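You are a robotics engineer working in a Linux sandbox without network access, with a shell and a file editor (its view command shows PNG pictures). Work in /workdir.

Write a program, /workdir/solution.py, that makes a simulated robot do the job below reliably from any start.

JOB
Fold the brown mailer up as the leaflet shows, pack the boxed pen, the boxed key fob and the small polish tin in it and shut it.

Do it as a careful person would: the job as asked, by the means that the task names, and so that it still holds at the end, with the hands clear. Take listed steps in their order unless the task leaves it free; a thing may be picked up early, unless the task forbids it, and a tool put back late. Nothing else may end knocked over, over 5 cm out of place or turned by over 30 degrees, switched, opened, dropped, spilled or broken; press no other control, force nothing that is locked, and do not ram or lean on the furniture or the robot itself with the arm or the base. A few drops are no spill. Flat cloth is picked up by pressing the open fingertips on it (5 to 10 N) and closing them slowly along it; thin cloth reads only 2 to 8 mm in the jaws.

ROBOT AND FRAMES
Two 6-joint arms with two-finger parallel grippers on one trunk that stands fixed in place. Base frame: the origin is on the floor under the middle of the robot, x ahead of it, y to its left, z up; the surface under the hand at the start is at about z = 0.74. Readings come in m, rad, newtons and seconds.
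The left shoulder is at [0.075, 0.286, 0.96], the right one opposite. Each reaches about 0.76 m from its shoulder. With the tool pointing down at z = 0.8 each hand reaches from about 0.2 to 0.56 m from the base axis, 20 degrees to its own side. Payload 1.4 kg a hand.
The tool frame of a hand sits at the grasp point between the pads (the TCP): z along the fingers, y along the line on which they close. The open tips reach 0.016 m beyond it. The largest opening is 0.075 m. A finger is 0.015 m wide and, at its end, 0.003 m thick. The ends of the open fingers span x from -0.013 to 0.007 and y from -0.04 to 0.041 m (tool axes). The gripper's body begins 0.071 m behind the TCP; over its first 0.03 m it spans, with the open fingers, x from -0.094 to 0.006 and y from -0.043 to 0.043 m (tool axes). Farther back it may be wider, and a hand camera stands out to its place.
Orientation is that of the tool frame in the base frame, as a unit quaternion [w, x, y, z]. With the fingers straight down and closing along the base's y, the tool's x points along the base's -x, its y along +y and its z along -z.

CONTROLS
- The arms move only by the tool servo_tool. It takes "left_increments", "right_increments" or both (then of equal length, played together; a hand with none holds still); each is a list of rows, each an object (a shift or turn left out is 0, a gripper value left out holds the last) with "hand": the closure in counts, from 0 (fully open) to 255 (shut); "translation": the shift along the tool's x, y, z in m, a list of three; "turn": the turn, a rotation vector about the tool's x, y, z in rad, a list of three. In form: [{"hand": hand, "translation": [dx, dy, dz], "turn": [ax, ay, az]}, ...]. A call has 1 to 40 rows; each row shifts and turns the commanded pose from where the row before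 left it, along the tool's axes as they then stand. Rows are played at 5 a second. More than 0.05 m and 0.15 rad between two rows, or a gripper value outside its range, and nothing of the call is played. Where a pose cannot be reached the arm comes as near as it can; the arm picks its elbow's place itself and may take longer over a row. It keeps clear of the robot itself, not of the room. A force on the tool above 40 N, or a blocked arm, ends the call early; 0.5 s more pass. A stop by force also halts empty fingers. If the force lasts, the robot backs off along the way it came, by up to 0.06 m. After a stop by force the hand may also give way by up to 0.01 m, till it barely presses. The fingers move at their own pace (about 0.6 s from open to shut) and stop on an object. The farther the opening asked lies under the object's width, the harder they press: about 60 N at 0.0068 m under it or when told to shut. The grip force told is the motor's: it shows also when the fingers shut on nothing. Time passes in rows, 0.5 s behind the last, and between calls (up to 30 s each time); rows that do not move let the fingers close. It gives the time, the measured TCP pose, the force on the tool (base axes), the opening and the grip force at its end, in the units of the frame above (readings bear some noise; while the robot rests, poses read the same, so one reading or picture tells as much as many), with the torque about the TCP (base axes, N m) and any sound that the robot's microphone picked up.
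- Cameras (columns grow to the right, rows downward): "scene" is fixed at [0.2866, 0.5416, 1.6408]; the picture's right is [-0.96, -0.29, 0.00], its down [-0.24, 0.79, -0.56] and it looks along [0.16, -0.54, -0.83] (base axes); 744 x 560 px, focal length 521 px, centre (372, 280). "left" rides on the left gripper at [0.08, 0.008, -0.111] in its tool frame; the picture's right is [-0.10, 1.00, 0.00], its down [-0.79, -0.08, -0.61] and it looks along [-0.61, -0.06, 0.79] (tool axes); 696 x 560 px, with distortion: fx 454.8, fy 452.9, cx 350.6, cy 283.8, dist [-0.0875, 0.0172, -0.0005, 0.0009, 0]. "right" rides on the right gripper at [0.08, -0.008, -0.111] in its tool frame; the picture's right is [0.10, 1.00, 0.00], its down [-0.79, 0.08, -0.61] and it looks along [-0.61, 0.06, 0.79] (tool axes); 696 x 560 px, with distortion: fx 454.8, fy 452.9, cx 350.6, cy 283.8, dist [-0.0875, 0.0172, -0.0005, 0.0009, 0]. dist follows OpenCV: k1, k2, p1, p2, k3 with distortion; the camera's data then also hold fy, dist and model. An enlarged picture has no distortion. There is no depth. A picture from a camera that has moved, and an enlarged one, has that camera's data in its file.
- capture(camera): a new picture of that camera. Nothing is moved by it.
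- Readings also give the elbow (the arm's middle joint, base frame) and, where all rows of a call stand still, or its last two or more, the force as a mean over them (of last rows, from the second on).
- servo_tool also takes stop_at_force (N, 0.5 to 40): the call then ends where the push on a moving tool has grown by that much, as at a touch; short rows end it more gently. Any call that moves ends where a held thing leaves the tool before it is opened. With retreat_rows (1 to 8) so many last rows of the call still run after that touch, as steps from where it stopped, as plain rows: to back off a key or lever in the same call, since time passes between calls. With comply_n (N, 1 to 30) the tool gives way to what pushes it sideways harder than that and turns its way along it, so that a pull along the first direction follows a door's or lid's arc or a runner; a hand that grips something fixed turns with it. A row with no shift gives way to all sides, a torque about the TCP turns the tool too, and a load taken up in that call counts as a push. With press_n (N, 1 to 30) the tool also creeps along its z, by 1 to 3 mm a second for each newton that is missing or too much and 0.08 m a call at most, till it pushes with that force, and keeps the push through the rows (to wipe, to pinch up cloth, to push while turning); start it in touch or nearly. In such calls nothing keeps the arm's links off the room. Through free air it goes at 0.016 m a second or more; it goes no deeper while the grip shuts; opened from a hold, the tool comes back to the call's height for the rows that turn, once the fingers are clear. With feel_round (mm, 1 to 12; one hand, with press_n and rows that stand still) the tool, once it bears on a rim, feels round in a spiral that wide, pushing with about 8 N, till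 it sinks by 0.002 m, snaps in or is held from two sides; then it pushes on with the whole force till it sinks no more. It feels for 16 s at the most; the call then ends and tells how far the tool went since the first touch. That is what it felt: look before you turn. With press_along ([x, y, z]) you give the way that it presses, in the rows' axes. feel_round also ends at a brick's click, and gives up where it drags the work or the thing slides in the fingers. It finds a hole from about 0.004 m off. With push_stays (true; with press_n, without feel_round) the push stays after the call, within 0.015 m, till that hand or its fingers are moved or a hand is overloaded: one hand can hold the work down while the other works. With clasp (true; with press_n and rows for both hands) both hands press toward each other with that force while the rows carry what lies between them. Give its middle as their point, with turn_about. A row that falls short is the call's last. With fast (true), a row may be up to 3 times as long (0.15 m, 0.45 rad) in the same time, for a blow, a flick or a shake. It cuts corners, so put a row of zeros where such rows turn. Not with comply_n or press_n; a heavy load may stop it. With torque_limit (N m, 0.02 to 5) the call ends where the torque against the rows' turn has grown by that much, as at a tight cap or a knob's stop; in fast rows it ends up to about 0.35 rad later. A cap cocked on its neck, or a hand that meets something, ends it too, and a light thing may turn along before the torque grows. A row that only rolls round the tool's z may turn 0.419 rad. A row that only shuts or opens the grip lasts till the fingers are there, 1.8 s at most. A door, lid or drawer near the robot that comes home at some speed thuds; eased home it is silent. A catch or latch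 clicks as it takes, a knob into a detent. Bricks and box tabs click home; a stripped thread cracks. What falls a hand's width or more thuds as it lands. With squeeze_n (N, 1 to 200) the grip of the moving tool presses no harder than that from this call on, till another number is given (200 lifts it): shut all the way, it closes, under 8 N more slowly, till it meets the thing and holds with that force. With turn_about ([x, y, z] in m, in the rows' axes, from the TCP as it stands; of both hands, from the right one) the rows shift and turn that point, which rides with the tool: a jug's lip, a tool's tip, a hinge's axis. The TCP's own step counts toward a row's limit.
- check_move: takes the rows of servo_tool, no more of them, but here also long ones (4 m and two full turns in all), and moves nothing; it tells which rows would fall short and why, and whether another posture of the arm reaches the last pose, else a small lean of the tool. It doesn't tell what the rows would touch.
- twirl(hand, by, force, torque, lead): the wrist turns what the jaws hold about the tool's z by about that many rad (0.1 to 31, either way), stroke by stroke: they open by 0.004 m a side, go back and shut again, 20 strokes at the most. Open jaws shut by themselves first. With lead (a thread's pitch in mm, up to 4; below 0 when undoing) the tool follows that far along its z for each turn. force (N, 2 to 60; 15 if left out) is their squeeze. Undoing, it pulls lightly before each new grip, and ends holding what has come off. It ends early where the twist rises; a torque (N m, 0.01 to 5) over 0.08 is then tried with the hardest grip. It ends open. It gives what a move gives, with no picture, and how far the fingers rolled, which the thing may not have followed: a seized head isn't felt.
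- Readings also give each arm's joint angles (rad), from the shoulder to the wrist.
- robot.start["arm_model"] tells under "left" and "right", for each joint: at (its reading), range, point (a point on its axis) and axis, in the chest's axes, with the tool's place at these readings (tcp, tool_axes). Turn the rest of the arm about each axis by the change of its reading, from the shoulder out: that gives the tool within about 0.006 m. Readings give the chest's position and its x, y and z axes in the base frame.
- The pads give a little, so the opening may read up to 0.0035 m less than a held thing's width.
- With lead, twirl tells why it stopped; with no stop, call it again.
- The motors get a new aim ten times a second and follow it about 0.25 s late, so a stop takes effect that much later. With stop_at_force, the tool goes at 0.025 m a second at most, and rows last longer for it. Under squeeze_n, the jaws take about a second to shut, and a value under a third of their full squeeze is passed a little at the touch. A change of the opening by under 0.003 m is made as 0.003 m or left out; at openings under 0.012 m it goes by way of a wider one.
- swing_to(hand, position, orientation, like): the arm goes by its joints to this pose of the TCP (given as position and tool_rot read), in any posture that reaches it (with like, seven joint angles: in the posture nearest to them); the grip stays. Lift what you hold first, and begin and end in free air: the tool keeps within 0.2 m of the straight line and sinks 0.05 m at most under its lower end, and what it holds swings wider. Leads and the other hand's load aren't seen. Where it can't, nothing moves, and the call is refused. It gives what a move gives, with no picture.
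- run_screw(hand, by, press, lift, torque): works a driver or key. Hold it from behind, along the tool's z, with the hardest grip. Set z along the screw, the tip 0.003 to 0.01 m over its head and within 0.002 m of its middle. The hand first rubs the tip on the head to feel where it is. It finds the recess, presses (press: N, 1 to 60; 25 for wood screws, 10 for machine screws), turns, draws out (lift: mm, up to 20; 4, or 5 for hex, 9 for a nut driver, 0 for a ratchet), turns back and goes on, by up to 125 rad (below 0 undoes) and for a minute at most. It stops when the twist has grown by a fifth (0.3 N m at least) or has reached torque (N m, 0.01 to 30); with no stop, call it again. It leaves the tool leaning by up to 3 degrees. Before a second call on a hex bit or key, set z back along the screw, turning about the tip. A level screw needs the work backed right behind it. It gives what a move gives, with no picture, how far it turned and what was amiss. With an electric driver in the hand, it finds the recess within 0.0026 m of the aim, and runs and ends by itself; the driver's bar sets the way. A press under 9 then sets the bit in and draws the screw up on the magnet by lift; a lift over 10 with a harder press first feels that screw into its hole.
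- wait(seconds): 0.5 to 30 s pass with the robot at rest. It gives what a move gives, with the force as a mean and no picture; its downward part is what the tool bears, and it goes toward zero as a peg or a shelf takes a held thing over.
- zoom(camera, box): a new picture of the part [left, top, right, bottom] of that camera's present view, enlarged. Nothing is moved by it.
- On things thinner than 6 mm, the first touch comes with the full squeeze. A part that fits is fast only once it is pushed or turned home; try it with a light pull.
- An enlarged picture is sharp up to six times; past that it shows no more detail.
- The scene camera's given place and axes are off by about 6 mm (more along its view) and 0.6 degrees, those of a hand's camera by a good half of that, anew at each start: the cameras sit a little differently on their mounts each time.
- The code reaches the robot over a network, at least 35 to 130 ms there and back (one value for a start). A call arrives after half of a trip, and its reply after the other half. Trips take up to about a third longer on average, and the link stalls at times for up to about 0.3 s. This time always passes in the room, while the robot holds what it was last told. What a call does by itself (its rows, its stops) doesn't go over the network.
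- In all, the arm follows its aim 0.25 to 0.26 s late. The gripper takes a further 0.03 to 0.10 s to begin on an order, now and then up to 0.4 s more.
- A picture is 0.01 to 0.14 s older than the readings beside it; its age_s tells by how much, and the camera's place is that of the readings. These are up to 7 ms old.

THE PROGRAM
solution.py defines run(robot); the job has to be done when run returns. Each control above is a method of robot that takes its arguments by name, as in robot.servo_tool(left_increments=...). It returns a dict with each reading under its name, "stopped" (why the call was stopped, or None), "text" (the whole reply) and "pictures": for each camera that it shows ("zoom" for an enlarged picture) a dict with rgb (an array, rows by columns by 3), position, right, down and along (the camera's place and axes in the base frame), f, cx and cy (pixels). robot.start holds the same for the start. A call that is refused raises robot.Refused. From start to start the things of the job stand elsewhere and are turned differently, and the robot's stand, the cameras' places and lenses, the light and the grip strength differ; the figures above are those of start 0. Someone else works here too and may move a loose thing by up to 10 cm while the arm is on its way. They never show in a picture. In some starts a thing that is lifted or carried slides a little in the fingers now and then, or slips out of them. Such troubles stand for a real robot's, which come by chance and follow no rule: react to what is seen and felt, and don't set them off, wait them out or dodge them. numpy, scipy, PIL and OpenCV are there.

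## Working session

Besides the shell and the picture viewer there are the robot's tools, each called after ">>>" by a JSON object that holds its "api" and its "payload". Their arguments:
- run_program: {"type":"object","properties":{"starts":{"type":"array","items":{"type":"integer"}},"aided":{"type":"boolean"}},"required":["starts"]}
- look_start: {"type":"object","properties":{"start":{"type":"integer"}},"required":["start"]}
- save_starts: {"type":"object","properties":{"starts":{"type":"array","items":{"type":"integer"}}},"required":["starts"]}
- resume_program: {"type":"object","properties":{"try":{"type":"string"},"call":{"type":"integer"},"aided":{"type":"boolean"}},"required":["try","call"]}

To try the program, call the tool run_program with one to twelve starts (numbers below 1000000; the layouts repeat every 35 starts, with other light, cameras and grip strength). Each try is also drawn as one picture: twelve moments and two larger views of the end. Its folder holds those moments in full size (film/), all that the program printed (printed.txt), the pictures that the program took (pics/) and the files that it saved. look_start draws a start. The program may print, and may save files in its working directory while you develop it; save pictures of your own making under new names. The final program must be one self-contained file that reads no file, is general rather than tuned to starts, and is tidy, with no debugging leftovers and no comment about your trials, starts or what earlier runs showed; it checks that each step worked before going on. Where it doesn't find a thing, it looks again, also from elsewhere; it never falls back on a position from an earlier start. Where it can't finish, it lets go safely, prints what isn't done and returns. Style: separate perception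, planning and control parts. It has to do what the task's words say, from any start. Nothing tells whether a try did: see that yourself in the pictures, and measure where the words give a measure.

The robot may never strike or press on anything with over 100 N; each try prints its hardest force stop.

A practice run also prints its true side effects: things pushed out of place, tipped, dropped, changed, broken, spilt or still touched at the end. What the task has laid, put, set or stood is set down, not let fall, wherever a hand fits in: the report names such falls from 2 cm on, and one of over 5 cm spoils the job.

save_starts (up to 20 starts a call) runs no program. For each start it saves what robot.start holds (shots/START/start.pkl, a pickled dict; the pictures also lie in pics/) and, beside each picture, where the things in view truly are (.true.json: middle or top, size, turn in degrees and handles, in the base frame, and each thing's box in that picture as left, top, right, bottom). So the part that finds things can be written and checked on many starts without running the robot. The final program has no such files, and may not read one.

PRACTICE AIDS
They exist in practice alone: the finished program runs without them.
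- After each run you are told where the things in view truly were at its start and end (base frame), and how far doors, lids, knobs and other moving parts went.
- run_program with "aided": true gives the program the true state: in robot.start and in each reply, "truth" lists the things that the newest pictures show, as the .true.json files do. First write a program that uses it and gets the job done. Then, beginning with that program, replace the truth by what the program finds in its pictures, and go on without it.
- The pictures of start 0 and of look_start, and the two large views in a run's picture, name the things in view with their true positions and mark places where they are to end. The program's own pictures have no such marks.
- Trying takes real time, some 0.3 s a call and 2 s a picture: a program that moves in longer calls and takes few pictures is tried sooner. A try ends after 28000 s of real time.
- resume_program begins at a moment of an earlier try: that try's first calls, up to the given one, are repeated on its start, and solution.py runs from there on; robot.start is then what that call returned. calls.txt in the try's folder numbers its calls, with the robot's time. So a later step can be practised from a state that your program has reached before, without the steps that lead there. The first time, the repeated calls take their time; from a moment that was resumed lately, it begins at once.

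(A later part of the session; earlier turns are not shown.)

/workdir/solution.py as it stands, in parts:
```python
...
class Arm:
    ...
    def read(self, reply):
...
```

>>> {"api": "run_program", "payload": {"starts": [1,3,4,6,7,8,10,12,13,14], "aided": false}}

```text
start 1: the program ran to its end; ended at 2745 s after 1462 calls; force stops 0; side effects: none; picture: runs/108_start1/film.png
truly, at the start (base frame, m): brown mailer middle [0.486, 0.284, 0.741], turned -87.0 degrees; boxed pen middle [0.562, -0.065, 0.766], turned -61.0 degrees; brown mailer inside top [0.49, 0.284, 0.743], turned -87.0 degrees; boxed key fob middle [0.615, -0.121, 0.766], turned -61.0 degrees; small polish tin middle [0.497, -0.177, 0.766], turned -61.0 degrees; brown mailer front wall middle [0.39, 0.278, 0.741], turned to 0.0 degrees (shut 90.0, open 0.0); brown mailer right front ear middle [0.399, 0.151, 0.741], turned to -0.0 degrees (shut 90.0, open 0.0); brown mailer left front ear middle [0.383, 0.406, 0.741], turned to -0.0 degrees (shut 90.0, open 0.0); brown mailer right outer wall middle [0.495, 0.145, 0.741], turned to 0.0 degrees (shut 90.0, open 0.0); brown mailer right wall top middle [0.497, 0.106, 0.741], turned to 0.0 degrees (shut 90.0, open 0.0); brown mailer left outer wall middle [0.478, 0.423, 0.741], turned to 0.0 degrees (shut 90.0, open 0.0); brown mailer right inner wall middle [0.499, 0.068, 0.741], turned to 0.0 degrees (shut 90.0, open 0.0); brown mailer left wall top middle [0.476, 0.462, 0.741], turned to 0.0 degrees (shut 90.0, open 0.0); brown mailer back wall middle [0.583, 0.29, 0.741], turned to -0.0 degrees (shut 90.0, open 0.0); brown mailer right back ear middle [0.59, 0.162, 0.741], turned to 0.0 degrees (shut 90.0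, open 0.0); brown mailer left inner wall middle [0.473, 0.5, 0.741], turned to 0.0 degrees (shut 90.0, open 0.0)
truly, at the end (base frame, m): brown mailer middle [0.392, 0.145, 0.741], turned -90.0 degrees; brown mailer left wall top middle [0.392, 0.245, 0.813], turned to 82.4 degrees (shut 90.0, open 0.0); brown mailer left outer wall middle [0.392, 0.248, 0.777], turned to 89.7 degrees (shut 90.0, open 0.0); brown mailer left inner wall middle [0.392, 0.241, 0.778], turned to 97.0 degrees (shut 90.0, open 0.0); order board middle [0.553, -0.112, 0.749], turned -61.0 degrees; brown mailer left lid wing middle [0.393, 0.234, 0.784], turned to 96.3 degrees (shut 90.0, open 0.0)
truly, parts that move: brown mailer front wall turns from 90 (shut) to 0 (open) degrees: 0 at the start, 0 to 139.9 on the way, 89.4 at the end; brown mailer right front ear turns from 90 (shut) to 0 (open) degrees: -0 at the start, -6.3 to 158.9 on the way, 89.6 at the end; brown mailer left front ear turns from 90 (shut) to 0 (open) degrees: -0 at the start, -6.1 to 160.5 on the way, 89.6 at the end; brown mailer right outer wall turns from 90 (shut) to 0 (open) degrees: 0 at the start, 0 to 90.4 on the way, 89.8 at the end; brown mailer right wall top turns from 90 (shut) to 0 (open) degrees: 0 at the start, -0.1 to 80.4 on the way, 74 at the end; brown mailer left outer wall turns from 90 (shut) to 0 (open) degrees: 0 at the start, 0 to 90.3 on the way, 89.7 at the end; brown mailer right inner wall turns from 90 (shut) to 0 (open) degrees: 0 at the start, 0 to 124 on the way, 105.2 at the end; brown mailer left wall top turns from 90 (shut) to 0 (open) degrees: 0 at the start, -0.2 to 98.5 on the way, 82.4 at the end

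start 3: the program ran to its end; ended at 2132 s after 1007 calls; force stops 0; side effects: none; picture: runs/108_start3/film.png
truly, at the start (base frame, m): brown mailer middle [0.407, 0.233, 0.741], turned -59.0 degrees; boxed pen middle [0.539, -0.113, 0.766], turned -136.0 degrees; brown mailer inside top [0.411, 0.235, 0.743], turned -59.0 degrees; boxed key fob middle [0.5, -0.179, 0.766], turned -136.0 degrees; small polish tin middle [0.414, -0.081, 0.766], turned -136.0 degrees; brown mailer front wall middle [0.324, 0.183, 0.741], turned to 0.0 degrees (shut 90.0, open 0.0); brown mailer left outer wall middle [0.336, 0.352, 0.741], turned to 0.0 degrees (shut 90.0, open 0.0); brown mailer left front ear middle [0.26, 0.294, 0.741], turned to -0.0 degrees (shut 90.0, open 0.0); brown mailer left wall top middle [0.316, 0.386, 0.741], turned to 0.0 degrees (shut 90.0, open 0.0); brown mailer back wall middle [0.491, 0.282, 0.741], turned to -0.0 degrees (shut 90.0, open 0.0); brown mailer left back ear middle [0.424, 0.391, 0.741], turned to 0.0 degrees (shut 90.0, open 0.0); brown mailer left inner wall middle [0.297, 0.418, 0.741], turned to 0.0 degrees (shut 90.0, open 0.0); brown mailer right front ear middle [0.39, 0.074, 0.741], turned to -0.0 degrees (shut 90.0, open 0.0); brown mailer right outer wall middle [0.478, 0.113, 0.741], turned to 0.0 degrees (shut 90.0, open 0.0); brown mailer right back ear middle [0.555, 0.172, 0.741], turned to 0.0 degrees (shut 90.0, open 0.0); brown mailer right wall top middle [0.498, 0.08, 0.741], turned to 0.0 degrees (shut 90.0, open 0.0)
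truly, at the end (base frame, m): brown mailer middle [0.432, 0.303, 0.741], turned -107.0 degrees; boxed pen middle [0.539, -0.114, 0.766], turned -135.0 degrees; brown mailer inside top [0.436, 0.302, 0.743], turned -107.0 degrees; boxed key fob middle [0.501, -0.18, 0.766], turned -135.0 degrees; small polish tin middle [0.414, -0.083, 0.766], turned -135.0 degrees; brown mailer left inner wall middle [0.489, 0.489, 0.805], turned to 5.7 degrees (shut 90.0, open 0.0); brown mailer left front ear middle [0.417, 0.412, 0.783], turned to 89.3 degrees (shut 90.0, open 0.0); brown mailer left wall top middle [0.482, 0.466, 0.775], turned to 20.2 degrees (shut 90.0, open 0.0); brown mailer left outer wall middle [0.472, 0.433, 0.757], turned to 25.6 degrees (shut 90.0, open 0.0); brown mailer left lid wing middle [0.548, 0.392, 0.87], turned to 0.0 degrees (shut 90.0, open 0.0); brown mailer front wall middle [0.363, 0.324, 0.775], turned to 71.7 degrees (shut 90.0, open 0.0); brown mailer left back ear middle [0.506, 0.39, 0.782], turned to 79.8 degrees (shut 90.0, open 0.0); order board middle [0.492, -0.119, 0.749], turned -135.0 degrees; brown mailer tuck flap middle [0.518, 0.277, 0.961], turned to -0.4 degrees (shut 90.0, open 0.0); brown mailer lid middle [0.514, 0.278, 0.869], turned to 14.0 degrees (shut 90.0, open 0.0); brown mailer back wall middle [0.501, 0.282, 0.776], turned to 73.1 degrees (shut 90.0, open 0.0)
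truly, parts that move: brown mailer front wall turns from 90 (shut) to 0 (open) degrees: 0 at the start, 0 to 143 on the way, 71.7 at the end; brown mailer left outer wall turns from 90 (shut) to 0 (open) degrees: 0 at the start, 0 to 66.6 on the way, 25.6 at the end; brown mailer left front ear turns from 90 (shut) to 0 (open) degrees: -0 at the start, -11.7 to 168 on the way, 89.3 at the end; brown mailer left wall top turns from 90 (shut) to 0 (open) degrees: 0 at the start, 0 to 47.1 on the way, 20.2 at the end; brown mailer back wall turns from 90 (shut) to 0 (open) degrees: -0 at the start, -0 to 100.3 on the way, 73.1 at the end; brown mailer left back ear turns from 90 (shut) to 0 (open) degrees: 0 at the start, -0.9 to 149 on the way, 79.8 at the end; brown mailer left inner wall turns from 90 (shut) to 0 (open) degrees: 0 at the start, -1.1 to 18.3 on the way, 5.7 at the end; brown mailer right front ear turns from 90 (shut) to 0 (open) degrees: -0 at the start, -11.8 to 158.5 on the way, 84.8 at the end
Stopped: could not roll the right inner wall over; the arms find no way. Not done: roll the right inner wall over, roll the left inner wall over, fold the right lid wing, fold the left lid wing, fold the tuck flap, pack the pen, pack the fob, pack the tin, tuck the flap in, shut the lid fully.

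start 4: the program ran to its end; ended at 2632 s after 1354 calls; force stops 1, the hardest at 82 N; side effects: none; picture: runs/108_start4/film.png
truly, at the start (base frame, m): brown mailer middle [0.362, 0.264, 0.741], turned -78.0 degrees; boxed pen middle [0.572, -0.118, 0.766], turned -172.0 degrees; brown mailer inside top [0.366, 0.265, 0.743], turned -78.0 degrees; boxed key fob middle [0.502, -0.149, 0.766], turned -172.0 degrees; small polish tin middle [0.489, -0.02, 0.766], turned -172.0 degrees; brown mailer right front ear middle [0.296, 0.119, 0.741], turned to -0.0 degrees (shut 90.0, open 0.0); brown mailer front wall middle [0.267, 0.243, 0.741], turned to 0.0 degrees (shut 90.0, open 0.0); brown mailer right outer wall middle [0.392, 0.128, 0.741], turned to 0.0 degrees (shut 90.0, open 0.0); brown mailer right wall top middle [0.4, 0.09, 0.741], turned to 0.0 degrees (shut 90.0, open 0.0); brown mailer right inner wall middle [0.408, 0.053, 0.741], turned to 0.0 degrees (shut 90.0, open 0.0); brown mailer right back ear middle [0.483, 0.16, 0.741], turned to 0.0 degrees (shut 90.0, open 0.0); brown mailer left front ear middle [0.241, 0.368, 0.741], turned to -0.0 degrees (shut 90.0, open 0.0); brown mailer back wall middle [0.457, 0.285, 0.741], turned to -0.0 degrees (shut 90.0, open 0.0); brown mailer left outer wall middle [0.332, 0.4, 0.741], turned to 0.0 degrees (shut 90.0, open 0.0); brown mailer left wall top middle [0.323, 0.438, 0.741], turned to 0.0 degrees (shut 90.0, open 0.0); brown mailer left back ear middle [0.428, 0.409, 0.741], turned to 0.0 degrees (shut 90.0, open 0.0)
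truly, at the end (base frame, m): brown mailer middle [0.421, 0.172, 0.741], turned -71.0 degrees; brown mailer left wall top middle [0.388, 0.267, 0.813], turned to 86.9 degrees (shut 90.0, open 0.0); brown mailer left outer wall middle [0.387, 0.27, 0.777], turned to 89.6 degrees (shut 90.0, open 0.0); brown mailer left inner wall middle [0.39, 0.263, 0.778], turned to 92.6 degrees (shut 90.0, open 0.0); brown mailer left front ear middle [0.356, 0.255, 0.776], turned to 89.5 degrees (shut 90.0, open 0.0); brown mailer left lid wing middle [0.393, 0.257, 0.784], turned to 95.1 degrees (shut 90.0, open 0.0); order board middle [0.531, -0.094, 0.749], turned -172.0 degrees; brown mailer lid middle [0.422, 0.172, 0.81], turned to 91.5 degrees (shut 90.0, open 0.0)
truly, parts that move: brown mailer right front ear turns from 90 (shut) to 0 (open) degrees: -0 at the start, -15.4 to 155.5 on the way, 89.6 at the end; brown mailer front wall turns from 90 (shut) to 0 (open) degrees: 0 at the start, 0 to 144.8 on the way, 89.5 at the end; brown mailer right outer wall turns from 90 (shut) to 0 (open) degrees: 0 at the start, 0 to 90.5 on the way, 89.8 at the end; brown mailer right wall top turns from 90 (shut) to 0 (open) degrees: 0 at the start, -0.1 to 80.5 on the way, 74.6 at the end; brown mailer right inner wall turns from 90 (shut) to 0 (open) degrees: 0 at the start, 0 to 125 on the way, 104.6 at the end; brown mailer right back ear turns from 90 (shut) to 0 (open) degrees: 0 at the start, -8.9 to 154.1 on the way, 89.6 at the end; brown mailer left front ear turns from 90 (shut) to 0 (open) degrees: -0 at the start, -15.4 to 156.8 on the way, 89.5 at the end; brown mailer back wall turns from 90 (shut) to 0 (open) degrees: -0 at the start, -0 to 92.2 on the way, 90.7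 at the end

start 6: the program ran to its end; ended at 2795 s after 1355 calls; force stops 1, the hardest at 74 N; side effects: none; picture: runs/108_start6/film.png
truly, at the start (base frame, m): brown mailer middle [0.377, 0.265, 0.741], turned -123.0 degrees; boxed pen middle [0.42, -0.153, 0.766], turned 40.0 degrees; brown mailer inside top [0.38, 0.262, 0.743], turned -123.0 degrees; boxed key fob middle [0.464, -0.091, 0.766], turned 40.0 degrees; small polish tin middle [0.541, -0.196, 0.766], turned 40.0 degrees; brown mailer right outer wall middle [0.301, 0.148, 0.741], turned to 0.0 degrees (shut 90.0, open 0.0); brown mailer right wall top middle [0.279, 0.116, 0.741], turned to 0.0 degrees (shut 90.0, open 0.0); brown mailer right front ear middle [0.227, 0.211, 0.741], turned to -0.0 degrees (shut 90.0, open 0.0); brown mailer right inner wall middle [0.258, 0.084, 0.741], turned to 0.0 degrees (shut 90.0, open 0.0); brown mailer right back ear middle [0.387, 0.105, 0.741], turned to 0.0 degrees (shut 90.0, open 0.0); brown mailer front wall middle [0.296, 0.318, 0.741], turned to 0.0 degrees (shut 90.0, open 0.0); brown mailer back wall middle [0.458, 0.211, 0.741], turned to -0.0 degrees (shut 90.0, open 0.0); brown mailer right lid wing middle [0.473, 0.059, 0.741], turned to 0.0 degrees (shut 90.0, open 0.0); brown mailer lid middle [0.538, 0.159, 0.741], turned to 0.0 degrees (shut 90.0, open 0.0); brown mailer left front ear middle [0.367, 0.424, 0.741], turned to -0.0 degrees (shut 90.0, open 0.0); brown mailer left outer wall middle [0.453, 0.381, 0.741], turned to 0.0 degrees (shut 90.0, open 0.0)
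truly, at the end (base frame, m): brown mailer middle [0.413, 0.173, 0.741], turned -69.0 degrees; order board middle [0.467, -0.153, 0.749], turned 40.0 degrees; brown mailer left wall top middle [0.377, 0.266, 0.813], turned to 90.0 degrees (shut 90.0, open 0.0); brown mailer left outer wall middle [0.375, 0.269, 0.777], turned to 89.6 degrees (shut 90.0, open 0.0); brown mailer left lid wing middle [0.382, 0.256, 0.784], turned to 95.7 degrees (shut 90.0, open 0.0); brown mailer left front ear middle [0.345, 0.253, 0.776], turned to 89.5 degrees (shut 90.0, open 0.0); brown mailer lid middle [0.414, 0.173, 0.81], turned to 91.5 degrees (shut 90.0, open 0.0)
truly, parts that move: brown mailer right outer wall turns from 90 (shut) to 0 (open) degrees: 0 at the start, 0 to 90.4 on the way, 89.8 at the end; brown mailer right wall top turns from 90 (shut) to 0 (open) degrees: 0 at the start, -0.1 to 80.4 on the way, 75.5 at the end; brown mailer right front ear turns from 90 (shut) to 0 (open) degrees: -0 at the start, -14.8 to 155.5 on the way, 89.6 at the end; brown mailer right inner wall turns from 90 (shut) to 0 (open) degrees: 0 at the start, 0 to 124 on the way, 103.8 at the end; brown mailer right back ear turns from 90 (shut) to 0 (open) degrees: 0 at the start, -9.6 to 151.5 on the way, 89.6 at the end; brown mailer front wall turns from 90 (shut) to 0 (open) degrees: 0 at the start, 0 to 144.5 on the way, 89.4 at the end; brown mailer back wall turns from 90 (shut) to 0 (open) degrees: -0 at the start, -0 to 92.2 on the way, 90.7 at the end; brown mailer right lid wing turns from 90 (shut) to 0 (open) degrees: 0 at the start, -1.4 to 172 on the way, 94.5 at the end

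start 7: the program ran to its end; ended at 2688 s after 1413 calls; force stops 0; side effects: none; picture: runs/108_start7/film.png
truly, at the start (base frame, m): brown mailer middle [0.442, 0.236, 0.741], turned -114.0 degrees; boxed pen middle [0.541, -0.037, 0.766], turned -87.0 degrees; brown mailer inside top [0.446, 0.234, 0.743], turned -114.0 degrees; boxed key fob middle [0.564, -0.11, 0.766], turned -87.0 degrees; small polish tin middle [0.434, -0.109, 0.766], turned -87.0 degrees; brown mailer front wall middle [0.354, 0.276, 0.741], turned to 0.0 degrees (shut 90.0, open 0.0); brown mailer right front ear middle [0.302, 0.159, 0.741], turned to -0.0 degrees (shut 90.0, open 0.0); brown mailer right outer wall middle [0.385, 0.109, 0.741], turned to 0.0 degrees (shut 90.0, open 0.0); brown mailer right wall top middle [0.369, 0.074, 0.741], turned to 0.0 degrees (shut 90.0, open 0.0); brown mailer left front ear middle [0.407, 0.392, 0.741], turned to -0.0 degrees (shut 90.0, open 0.0); brown mailer right inner wall middle [0.354, 0.039, 0.741], turned to 0.0 degrees (shut 90.0, open 0.0); brown mailer back wall middle [0.531, 0.196, 0.741], turned to -0.0 degrees (shut 90.0, open 0.0); brown mailer right back ear middle [0.477, 0.08, 0.741], turned to 0.0 degrees (shut 90.0, open 0.0); brown mailer left outer wall middle [0.499, 0.363, 0.741], turned to 0.0 degrees (shut 90.0, open 0.0); brown mailer left wall top middle [0.515, 0.398, 0.741], turned to 0.0 degrees (shut 90.0, open 0.0); brown mailer left back ear middle [0.581, 0.313, 0.741], turned to 0.0 degrees (shut 90.0, open 0.0)
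truly, at the end (base frame, m): brown mailer middle [0.379, 0.144, 0.741], turned -84.0 degrees; brown mailer left wall top middle [0.369, 0.244, 0.813], turned to 85.8 degrees (shut 90.0, open 0.0); brown mailer left outer wall middle [0.369, 0.247, 0.777], turned to 89.6 degrees (shut 90.0, open 0.0); brown mailer left inner wall middle [0.369, 0.24, 0.778], turned to 93.6 degrees (shut 90.0, open 0.0); brown mailer left lid wing middle [0.371, 0.233, 0.784], turned to 95.4 degrees (shut 90.0, open 0.0); order board middle [0.512, -0.075, 0.749], turned -87.0 degrees
truly, parts that move: brown mailer front wall turns from 90 (shut) to 0 (open) degrees: 0 at the start, 0 to 144.1 on the way, 89.4 at the end; brown mailer right front ear turns from 90 (shut) to 0 (open) degrees: -0 at the start, -14.2 to 157.4 on the way, 89.6 at the end; brown mailer right outer wall turns from 90 (shut) to 0 (open) degrees: 0 at the start, 0 to 90.5 on the way, 89.8 at the end; brown mailer right wall top turns from 90 (shut) to 0 (open) degrees: 0 at the start, -0.3 to 82.9 on the way, 75.7 at the end; brown mailer left front ear turns from 90 (shut) to 0 (open) degrees: -0 at the start, -14.2 to 159.9 on the way, 89.5 at the end; brown mailer right inner wall turns from 90 (shut) to 0 (open) degrees: 0 at the start, -0.3 to 124.4 on the way, 103.6 at the end; brown mailer back wall turns from 90 (shut) to 0 (open) degrees: -0 at the start, -0 to 92.2 on the way, 90.9 at the end; brown mailer right back ear turns from 90 (shut) to 0 (open) degrees: 0 at the start, -8.9 to 151.7 on the way, 89.6 at the end

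start 8: the program ran to its end; ended at 2519 s after 1332 calls; force stops 0; side effects: none; picture: runs/108_start8/film.png
truly, at the start (base frame, m): brown mailer middle [0.414, 0.236, 0.741], turned -110.0 degrees; boxed pen middle [0.498, -0.191, 0.766], turned 157.0 degrees; brown mailer inside top [0.417, 0.235, 0.743], turned -110.0 degrees; boxed key fob middle [0.422, -0.18, 0.766], turned 157.0 degrees; small polish tin middle [0.48, -0.064, 0.766], turned 157.0 degrees; brown mailer right front ear middle [0.28, 0.149, 0.741], turned to -0.0 degrees (shut 90.0, open 0.0); brown mailer right outer wall middle [0.366, 0.106, 0.741], turned to 0.0 degrees (shut 90.0, open 0.0); brown mailer right wall top middle [0.352, 0.069, 0.741], turned to 0.0 degrees (shut 90.0, open 0.0); brown mailer right inner wall middle [0.339, 0.033, 0.741], turned to 0.0 degrees (shut 90.0, open 0.0); brown mailer front wall middle [0.323, 0.27, 0.741], turned to 0.0 degrees (shut 90.0, open 0.0); brown mailer right back ear middle [0.46, 0.084, 0.741], turned to 0.0 degrees (shut 90.0, open 0.0); brown mailer back wall middle [0.505, 0.203, 0.741], turned to -0.0 degrees (shut 90.0, open 0.0); brown mailer left front ear middle [0.368, 0.389, 0.741], turned to -0.0 degrees (shut 90.0, open 0.0); brown mailer right lid wing middle [0.554, 0.059, 0.741], turned to 0.0 degrees (shut 90.0, open 0.0); brown mailer left outer wall middle [0.461, 0.367, 0.741], turned to 0.0 degrees (shut 90.0, open 0.0); brown mailer lid middle [0.594, 0.17, 0.741], turned to -0.0 degrees (shut 90.0, open 0.0)
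truly, at the end (base frame, m): brown mailer middle [0.359, 0.147, 0.741], turned -84.0 degrees; order board middle [0.476, -0.149, 0.749], turned 157.0 degrees; brown mailer left wall top middle [0.349, 0.246, 0.813], turned to 82.3 degrees (shut 90.0, open 0.0); brown mailer left outer wall middle [0.349, 0.25, 0.777], turned to 89.7 degrees (shut 90.0, open 0.0); brown mailer left inner wall middle [0.35, 0.243, 0.778], turned to 97.1 degrees (shut 90.0, open 0.0); brown mailer left lid wing middle [0.352, 0.235, 0.784], turned to 96.9 degrees (shut 90.0, open 0.0)
truly, parts that move: brown mailer right front ear turns from 90 (shut) to 0 (open) degrees: -0 at the start, -16.2 to 154.6 on the way, 89.6 at the end; brown mailer right outer wall turns from 90 (shut) to 0 (open) degrees: 0 at the start, 0 to 90.6 on the way, 89.8 at the end; brown mailer right wall top turns from 90 (shut) to 0 (open) degrees: 0 at the start, -0.1 to 81 on the way, 74.6 at the end; brown mailer right inner wall turns from 90 (shut) to 0 (open) degrees: 0 at the start, 0 to 123.6 on the way, 104.6 at the end; brown mailer front wall turns from 90 (shut) to 0 (open) degrees: 0 at the start, 0 to 145 on the way, 89.4 at the end; brown mailer right back ear turns from 90 (shut) to 0 (open) degrees: 0 at the start, -8.9 to 152.7 on the way, 89.6 at the end; brown mailer back wall turns from 90 (shut) to 0 (open) degrees: -0 at the start, -0 to 91.1 on the way, 90.8 at the end; brown mailer left front ear turns from 90 (shut) to 0 (open) degrees: -0 at the start, -16.2 to 158.7 on the way, 89.6 at the end

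start 10: the program ran to its end; ended at 2548 s after 1385 calls; force stops 1, the hardest at 78 N; side effects: none; picture: runs/108_start10/film.png
truly, at the start (base frame, m): brown mailer middle [0.469, 0.271, 0.741], turned -104.0 degrees; boxed pen middle [0.56, -0.049, 0.766], turned -76.0 degrees; brown mailer inside top [0.473, 0.27, 0.743], turned -104.0 degrees; boxed key fob middle [0.597, -0.116, 0.766], turned -76.0 degrees; small polish tin middle [0.47, -0.141, 0.766], turned -76.0 degrees; brown mailer right front ear middle [0.345, 0.172, 0.741], turned to -0.0 degrees (shut 90.0, open 0.0); brown mailer right outer wall middle [0.435, 0.137, 0.741], turned to 0.0 degrees (shut 90.0, open 0.0); brown mailer right wall top middle [0.425, 0.099, 0.741], turned to 0.0 degrees (shut 90.0, open 0.0); brown mailer front wall middle [0.376, 0.295, 0.741], turned to 0.0 degrees (shut 90.0, open 0.0); brown mailer right inner wall middle [0.416, 0.062, 0.741], turned to 0.0 degrees (shut 90.0, open 0.0); brown mailer right back ear middle [0.53, 0.124, 0.741], turned to 0.0 degrees (shut 90.0, open 0.0); order board middle [0.54, -0.092, 0.749], turned -76.0 degrees; brown mailer back wall middle [0.564, 0.247, 0.741], turned to -0.0 degrees (shut 90.0, open 0.0); brown mailer left front ear middle [0.409, 0.419, 0.741], turned to -0.0 degrees (shut 90.0, open 0.0); brown mailer left outer wall middle [0.504, 0.406, 0.741], turned to 0.0 degrees (shut 90.0, open 0.0); brown mailer right lid wing middle [0.627, 0.109, 0.741], turned to 0.0 degrees (shut 90.0, open 0.0)
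truly, at the end (base frame, m): brown mailer middle [0.406, 0.182, 0.741], turned -73.0 degrees; brown mailer left wall top middle [0.378, 0.278, 0.813], turned to 87.4 degrees (shut 90.0, open 0.0); brown mailer left outer wall middle [0.377, 0.281, 0.777], turned to 89.6 degrees (shut 90.0, open 0.0); brown mailer left front ear middle [0.345, 0.268, 0.776], turned to 89.5 degrees (shut 90.0, open 0.0); brown mailer left inner wall middle [0.379, 0.275, 0.778], turned to 92.0 degrees (shut 90.0, open 0.0); brown mailer left lid wing middle [0.382, 0.268, 0.784], turned to 96.0 degrees (shut 90.0, open 0.0); order board middle [0.54, -0.092, 0.749], turned -76.0 degrees; brown mailer lid middle [0.407, 0.182, 0.81], turned to 91.3 degrees (shut 90.0, open 0.0)
truly, parts that move: brown mailer right front ear turns from 90 (shut) to 0 (open) degrees: -0 at the start, -8.7 to 158.4 on the way, 89.6 at the end; brown mailer right outer wall turns from 90 (shut) to 0 (open) degrees: 0 at the start, 0 to 90.4 on the way, 89.8 at the end; brown mailer right wall top turns from 90 (shut) to 0 (open) degrees: 0 at the start, 0 to 80.6 on the way, 75.4 at the end; brown mailer front wall turns from 90 (shut) to 0 (open) degrees: 0 at the start, 0 to 141.2 on the way, 89.4 at the end; brown mailer right inner wall turns from 90 (shut) to 0 (open) degrees: 0 at the start, 0 to 123.7 on the way, 103.8 at the end; brown mailer right back ear turns from 90 (shut) to 0 (open) degrees: 0 at the start, -9.2 to 155.4 on the way, 89.6 at the end; brown mailer back wall turns from 90 (shut) to 0 (open) degrees: -0 at the start, -0 to 93.3 on the way, 90.9 at the end; brown mailer left front ear turns from 90 (shut) to 0 (open) degrees: -0 at the start, -8.6 to 159.5 on the way, 89.5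 at the end

start 12: the program ran to its end; ended at 2335 s after 1176 calls; force stops 0; side effects: none; picture: runs/108_start12/film.png
truly, at the start (base frame, m): brown mailer middle [0.372, 0.255, 0.741], turned -121.0 degrees; boxed pen middle [0.501, -0.062, 0.766], turned -43.0 degrees; brown mailer inside top [0.375, 0.253, 0.743], turned -121.0 degrees; boxed key fob middle [0.569, -0.098, 0.766], turned -43.0 degrees; small polish tin middle [0.475, -0.188, 0.766], turned -43.0 degrees; brown mailer right outer wall middle [0.299, 0.136, 0.741], turned to 0.0 degrees (shut 90.0, open 0.0); brown mailer right back ear middle [0.387, 0.096, 0.741], turned to 0.0 degrees (shut 90.0, open 0.0); brown mailer right wall top middle [0.279, 0.103, 0.741], turned to 0.0 degrees (shut 90.0, open 0.0); brown mailer back wall middle [0.455, 0.205, 0.741], turned to -0.0 degrees (shut 90.0, open 0.0); brown mailer right front ear middle [0.224, 0.196, 0.741], turned to -0.0 degrees (shut 90.0, open 0.0); brown mailer front wall middle [0.289, 0.305, 0.741], turned to 0.0 degrees (shut 90.0, open 0.0); brown mailer right inner wall middle [0.259, 0.07, 0.741], turned to 0.0 degrees (shut 90.0, open 0.0); brown mailer right lid wing middle [0.475, 0.054, 0.741], turned to 0.0 degrees (shut 90.0, open 0.0); brown mailer lid middle [0.536, 0.155, 0.741], turned to 0.0 degrees (shut 90.0, open 0.0); brown mailer left outer wall middle [0.444, 0.374, 0.741], turned to 0.0 degrees (shut 90.0, open 0.0); brown mailer left back ear middle [0.52, 0.315, 0.741], turned to 0.0 degrees (shut 90.0, open 0.0)
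truly, at the end (base frame, m): brown mailer middle [0.407, 0.178, 0.741], turned -68.0 degrees; brown mailer left wall top middle [0.37, 0.271, 0.813], turned to 87.8 degrees (shut 90.0, open 0.0); brown mailer left outer wall middle [0.368, 0.274, 0.777], turned to 89.6 degrees (shut 90.0, open 0.0); brown mailer left inner wall middle [0.371, 0.267, 0.778], turned to 91.6 degrees (shut 90.0, open 0.0); brown mailer left front ear middle [0.338, 0.258, 0.776], turned to 89.5 degrees (shut 90.0, open 0.0); brown mailer left lid wing middle [0.375, 0.261, 0.784], turned to 95.6 degrees (shut 90.0, open 0.0); order board middle [0.508, -0.109, 0.749], turned -43.0 degrees
truly, parts that move: brown mailer right outer wall turns from 90 (shut) to 0 (open) degrees: 0 at the start, 0 to 90.8 on the way, 89.7 at the end; brown mailer right back ear turns from 90 (shut) to 0 (open) degrees: 0 at the start, -8.6 to 149.3 on the way, 89.6 at the end; brown mailer right wall top turns from 90 (shut) to 0 (open) degrees: 0 at the start, -0.2 to 83.5 on the way, 78.3 at the end; brown mailer back wall turns from 90 (shut) to 0 (open) degrees: -0 at the start, -0 to 92.2 on the way, 90.7 at the end; brown mailer right front ear turns from 90 (shut) to 0 (open) degrees: -0 at the start, -14.6 to 155.8 on the way, 89.6 at the end; brown mailer front wall turns from 90 (shut) to 0 (open) degrees: 0 at the start, 0 to 144.4 on the way, 89.5 at the end; brown mailer right inner wall turns from 90 (shut) to 0 (open) degrees: 0 at the start, -0.3 to 123 on the way, 101 at the end; brown mailer right lid wing turns from 90 (shut) to 0 (open) degrees: 0 at the start, 0 to 172 on the way, 95.1 at the end

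start 13: the program ran to its end; ended at 2302 s after 1199 calls; force stops 1, the hardest at 79 N; side effects: none; picture: runs/108_start13/film.png
truly, at the start (base frame, m): brown mailer middle [0.408, 0.252, 0.741], turned -80.0 degrees; boxed pen middle [0.533, -0.143, 0.766], turned -112.0 degrees; brown mailer inside top [0.412, 0.253, 0.743], turned -80.0 degrees; boxed key fob middle [0.523, -0.219, 0.766], turned -112.0 degrees; brown mailer right front ear middle [0.335, 0.111, 0.741], turned to -0.0 degrees (shut 90.0, open 0.0); brown mailer front wall middle [0.313, 0.236, 0.741], turned to 0.0 degrees (shut 90.0, open 0.0); brown mailer right outer wall middle [0.431, 0.115, 0.741], turned to 0.0 degrees (shut 90.0, open 0.0); brown mailer right wall top middle [0.438, 0.077, 0.741], turned to 0.0 degrees (shut 90.0, open 0.0); brown mailer right inner wall middle [0.444, 0.039, 0.741], turned to 0.0 degrees (shut 90.0, open 0.0); brown mailer right back ear middle [0.524, 0.142, 0.741], turned to 0.0 degrees (shut 90.0, open 0.0); brown mailer back wall middle [0.504, 0.268, 0.741], turned to -0.0 degrees (shut 90.0, open 0.0); brown mailer left front ear middle [0.293, 0.362, 0.741], turned to -0.0 degrees (shut 90.0, open 0.0); brown mailer left outer wall middle [0.385, 0.389, 0.741], turned to 0.0 degrees (shut 90.0, open 0.0); brown mailer left back ear middle [0.481, 0.394, 0.741], turned to 0.0 degrees (shut 90.0, open 0.0); brown mailer left wall top middle [0.379, 0.428, 0.741], turned to 0.0 degrees (shut 90.0, open 0.0); brown mailer right lid wing middle [0.618, 0.167, 0.741], turned to 0.0 degrees (shut 90.0, open 0.0)
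truly, at the end (base frame, m): brown mailer middle [0.418, 0.173, 0.741], turned -69.0 degrees; order board middle [0.491, -0.166, 0.749], turned -112.0 degrees; brown mailer left wall top middle [0.382, 0.266, 0.813], turned to 81.3 degrees (shut 90.0, open 0.0); brown mailer left outer wall middle [0.381, 0.27, 0.777], turned to 89.7 degrees (shut 90.0, open 0.0); brown mailer left inner wall middle [0.384, 0.263, 0.779], turned to 98.0 degrees (shut 90.0, open 0.0); brown mailer left front ear middle [0.35, 0.254, 0.776], turned to 89.6 degrees (shut 90.0, open 0.0); brown mailer left lid wing middle [0.388, 0.257, 0.784], turned to 95.6 degrees (shut 90.0, open 0.0)
truly, parts that move: brown mailer right front ear turns from 90 (shut) to 0 (open) degrees: -0 at the start, -9 to 157 on the way, 89.6 at the end; brown mailer front wall turns from 90 (shut) to 0 (open) degrees: 0 at the start, 0 to 141.5 on the way, 89.3 at the end; brown mailer right outer wall turns from 90 (shut) to 0 (open) degrees: 0 at the start, 0 to 90.4 on the way, 89.8 at the end; brown mailer right wall top turns from 90 (shut) to 0 (open) degrees: 0 at the start, -0.1 to 80.1 on the way, 73.3 at the end; brown mailer right inner wall turns from 90 (shut) to 0 (open) degrees: 0 at the start, 0 to 125.8 on the way, 105.9 at the end; brown mailer right back ear turns from 90 (shut) to 0 (open) degrees: 0 at the start, -9.3 to 147 on the way, 89.6 at the end; brown mailer back wall turns from 90 (shut) to 0 (open) degrees: -0 at the start, -0 to 92.2 on the way, 90.7 at the end; brown mailer left front ear turns from 90 (shut) to 0 (open) degrees: -0 at the start, -8.9 to 158.7 on the way, 89.6 at the end

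start 14: the program ran to its end; ended at 623 s after 233 calls; force stops 0; side effects: none; picture: runs/108_start14/film.png
truly, at the start (base frame, m): brown mailer middle [0.384, 0.244, 0.741], turned -74.0 degrees; boxed pen middle [0.477, -0.213, 0.766], turned -175.0 degrees; brown mailer inside top [0.387, 0.245, 0.743], turned -74.0 degrees; boxed key fob middle [0.405, -0.239, 0.766], turned -175.0 degrees; small polish tin middle [0.401, -0.109, 0.766], turned -175.0 degrees; brown mailer front wall middle [0.291, 0.217, 0.741], turned to 0.0 degrees (shut 90.0, open 0.0); brown mailer back wall middle [0.477, 0.271, 0.741], turned to -0.0 degrees (shut 90.0, open 0.0); brown mailer right outer wall middle [0.422, 0.11, 0.741], turned to 0.0 degrees (shut 90.0, open 0.0); brown mailer right front ear middle [0.327, 0.095, 0.741], turned to -0.0 degrees (shut 90.0, open 0.0); brown mailer left outer wall middle [0.345, 0.378, 0.741], turned to 0.0 degrees (shut 90.0, open 0.0); brown mailer right back ear middle [0.511, 0.148, 0.741], turned to 0.0 degrees (shut 90.0, open 0.0); brown mailer right wall top middle [0.433, 0.073, 0.741], turned to 0.0 degrees (shut 90.0, open 0.0); brown mailer left front ear middle [0.256, 0.34, 0.741], turned to -0.0 degrees (shut 90.0, open 0.0); brown mailer left back ear middle [0.44, 0.393, 0.741], turned to 0.0 degrees (shut 90.0, open 0.0); brown mailer left wall top middle [0.334, 0.415, 0.741], turned to 0.0 degrees (shut 90.0, open 0.0); brown mailer right inner wall middle [0.443, 0.036, 0.741], turned to 0.0 degrees (shut 90.0, open 0.0)
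truly, at the end (base frame, m): brown mailer middle [0.407, 0.219, 0.742], turned -82.0 degrees; boxed pen middle [0.477, -0.213, 0.766], turned -175.0 degrees; brown mailer inside top [0.411, 0.22, 0.743], turned -82.0 degrees; boxed key fob middle [0.405, -0.239, 0.766], turned -175.0 degrees; small polish tin middle [0.401, -0.109, 0.766], turned -175.0 degrees; brown mailer left inner wall middle [0.375, 0.433, 0.742], turned to -0.0 degrees (shut 90.0, open 0.0); order board middle [0.438, -0.186, 0.749], turned -175.0 degrees; brown mailer left wall top middle [0.381, 0.395, 0.742], turned to 0.0 degrees (shut 90.0, open 0.0); brown mailer left outer wall middle [0.386, 0.357, 0.742], turned to 0.0 degrees (shut 90.0, open 0.0); brown mailer left front ear middle [0.293, 0.332, 0.742], turned to 0.0 degrees (shut 90.0, open 0.0); brown mailer left back ear middle [0.476, 0.358, 0.762], turned to -0.0 degrees (shut 90.0, open 0.0); brown mailer left lid wing middle [0.554, 0.361, 0.821], turned to 1.4 degrees (shut 90.0, open 0.0); brown mailer front wall middle [0.311, 0.205, 0.742], turned to 0.0 degrees (shut 90.0, open 0.0)
truly, parts that move: brown mailer front wall turns from 90 (shut) to 0 (open) degrees: 0 at the start, 0 to 0 on the way, 0 at the end; brown mailer back wall turns from 90 (shut) to 0 (open) degrees: -0 at the start, -0 to 88.8 on the way, 36.6 at the end; brown mailer right outer wall turns from 90 (shut) to 0 (open) degrees: 0 at the start, 0 to 0 on the way, 0 at the end; brown mailer right front ear turns from 90 (shut) to 0 (open) degrees: -0 at the start, -0 to -0 on the way, 0 at the end; brown mailer left outer wall turns from 90 (shut) to 0 (open) degrees: 0 at the start, 0 to 0 on the way, 0 at the end; brown mailer right back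 ear turns from 90 (shut) to 0 (open) degrees: 0 at the start, 0 to 0 on the way, -0 at the end; brown mailer right wall top turns from 90 (shut) to 0 (open) degrees: 0 at the start, 0 to 0.5 on the way, 0.4 at the end; brown mailer left front ear turns from 90 (shut) to 0 (open) degrees: -0 at the start, -0 to -0 on the way, 0 at the end
Stopped: could not fold up the back wall. Not done: fold up the back wall, lift the front wall, fold up the front wall, fold in the right back ear, fold in the right front ear, fold in the left back ear, fold in the left front ear, fold up the right wall, fold up the left wall, roll the right inner wall over, roll the left inner wall over, fold the right lid wing, fold the left lid wing, fold the tuck flap, pack the pen, pack the fob, pack the tin, tuck the flap in, shut the lid fully.
```

```bash
cd /workdir; ls runs | grep '^108'; ls runs/108_start1 runs/108_start1/film; cat dev/mont.py; python3 -c "import ast;ast.parse(open('solution.py').read());print('ok')"; wc -l solution.py; grep -n "open(" solution.py | head
```

```text
108_start1
108_start10
108_start12
108_start13
108_start14
108_start3
108_start4
108_start6
108_start7
108_start8
runs/108_start1:
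calls.txt
film
film.png
pics
printed.txt
solution.py

runs/108_start1/film:
00_0s.png
01_129s.png
02_373s.png
03_1137s.png
04_1729s.png
05_2285s.png
06_2358s.png
07_2392s.png
08_2460s.png
09_2555s.png
10_2587s.png
11_2745s.png
import sys,glob
from PIL import Image,ImageDraw
# usage: mont.py out cols width files...
out,cols,w=sys.argv[1],int(sys.argv[2]),int(sys.argv[3]); fs=sys.argv[4:]
ims=[Image.open(f).convert('RGB') for f in fs]; h=int(w*ims[0].size[1]/ims[0].size[0])
W=Image.new('RGB',(cols*w,((len(ims)+cols-1)//cols)*h))
for k,i in enumerate(ims):
    i=i.resize((w,h),Image.LANCZOS); ImageDraw.Draw(i).text((3,3),fs[k].split('/')[-1][:-4],fill=(255,255,0)); W.paste(i,((k%cols)*w,(k//cols)*h))
W.save(out)
ok
2857 solution.py
```

```bash
cd /workdir; for s in 1 4 6 7 8 10 12 13; do echo "== $s"; ls runs/108_start$s/film | tr '\n' ' '; echo; tail -n 6 runs/108_start$s/printed.txt; done; cmp solution.py runs/108_start1/solution.py && echo same
fs=""; for s in 1 4 6 7 8 10 12 13; do f=$(ls runs/108_start$s/film/*.png | tail -n 1); cp $f /tmp/end_$s.png; fs="$fs /tmp/end_$s.png"; done; python3 dev/mont.py /tmp/ends108.png 4 480 $fs
```

```text
== 1
00_0s.png 01_129s.png 02_373s.png 03_1137s.png 04_1729s.png 05_2285s.png 06_2358s.png 07_2392s.png 08_2460s.png 09_2555s.png 10_2587s.png 11_2745s.png 
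== 4
00_0s.png 01_78s.png 02_136s.png 03_284s.png 04_560s.png 05_804s.png 06_1122s.png 07_1391s.png 08_1898s.png 09_2389s.png 10_2494s.png 11_2632s.png 
== 6
00_0s.png 01_85s.png 02_150s.png 03_320s.png 04_509s.png 05_890s.png 06_1097s.png 07_1500s.png 08_1851s.png 09_2503s.png 10_2579s.png 11_2795s.png 
== 7
00_0s.png 01_116s.png 02_515s.png 03_1023s.png 04_1564s.png 05_2179s.png 06_2240s.png 07_2328s.png 08_2355s.png 09_2431s.png 10_2601s.png 11_2688s.png 
== 8
00_0s.png 01_81s.png 02_226s.png 03_444s.png 04_913s.png 05_1252s.png 06_1842s.png 07_2074s.png 08_2116s.png 09_2169s.png 10_2424s.png 11_2519s.png 
== 10
00_0s.png 01_56s.png 02_142s.png 03_236s.png 04_385s.png 05_763s.png 06_932s.png 07_1275s.png 08_1567s.png 09_1929s.png 10_2378s.png 11_2548s.png 
== 12
00_0s.png 01_71s.png 02_130s.png 03_315s.png 04_487s.png 05_849s.png 06_1052s.png 07_1455s.png 08_1791s.png 09_2047s.png 10_2186s.png 11_2335s.png 
== 13
00_0s.png 01_81s.png 02_137s.png 03_276s.png 04_551s.png 05_852s.png 06_1059s.png 07_1445s.png 08_1879s.png 09_2049s.png 10_2126s.png 11_2302s.png 
same
```

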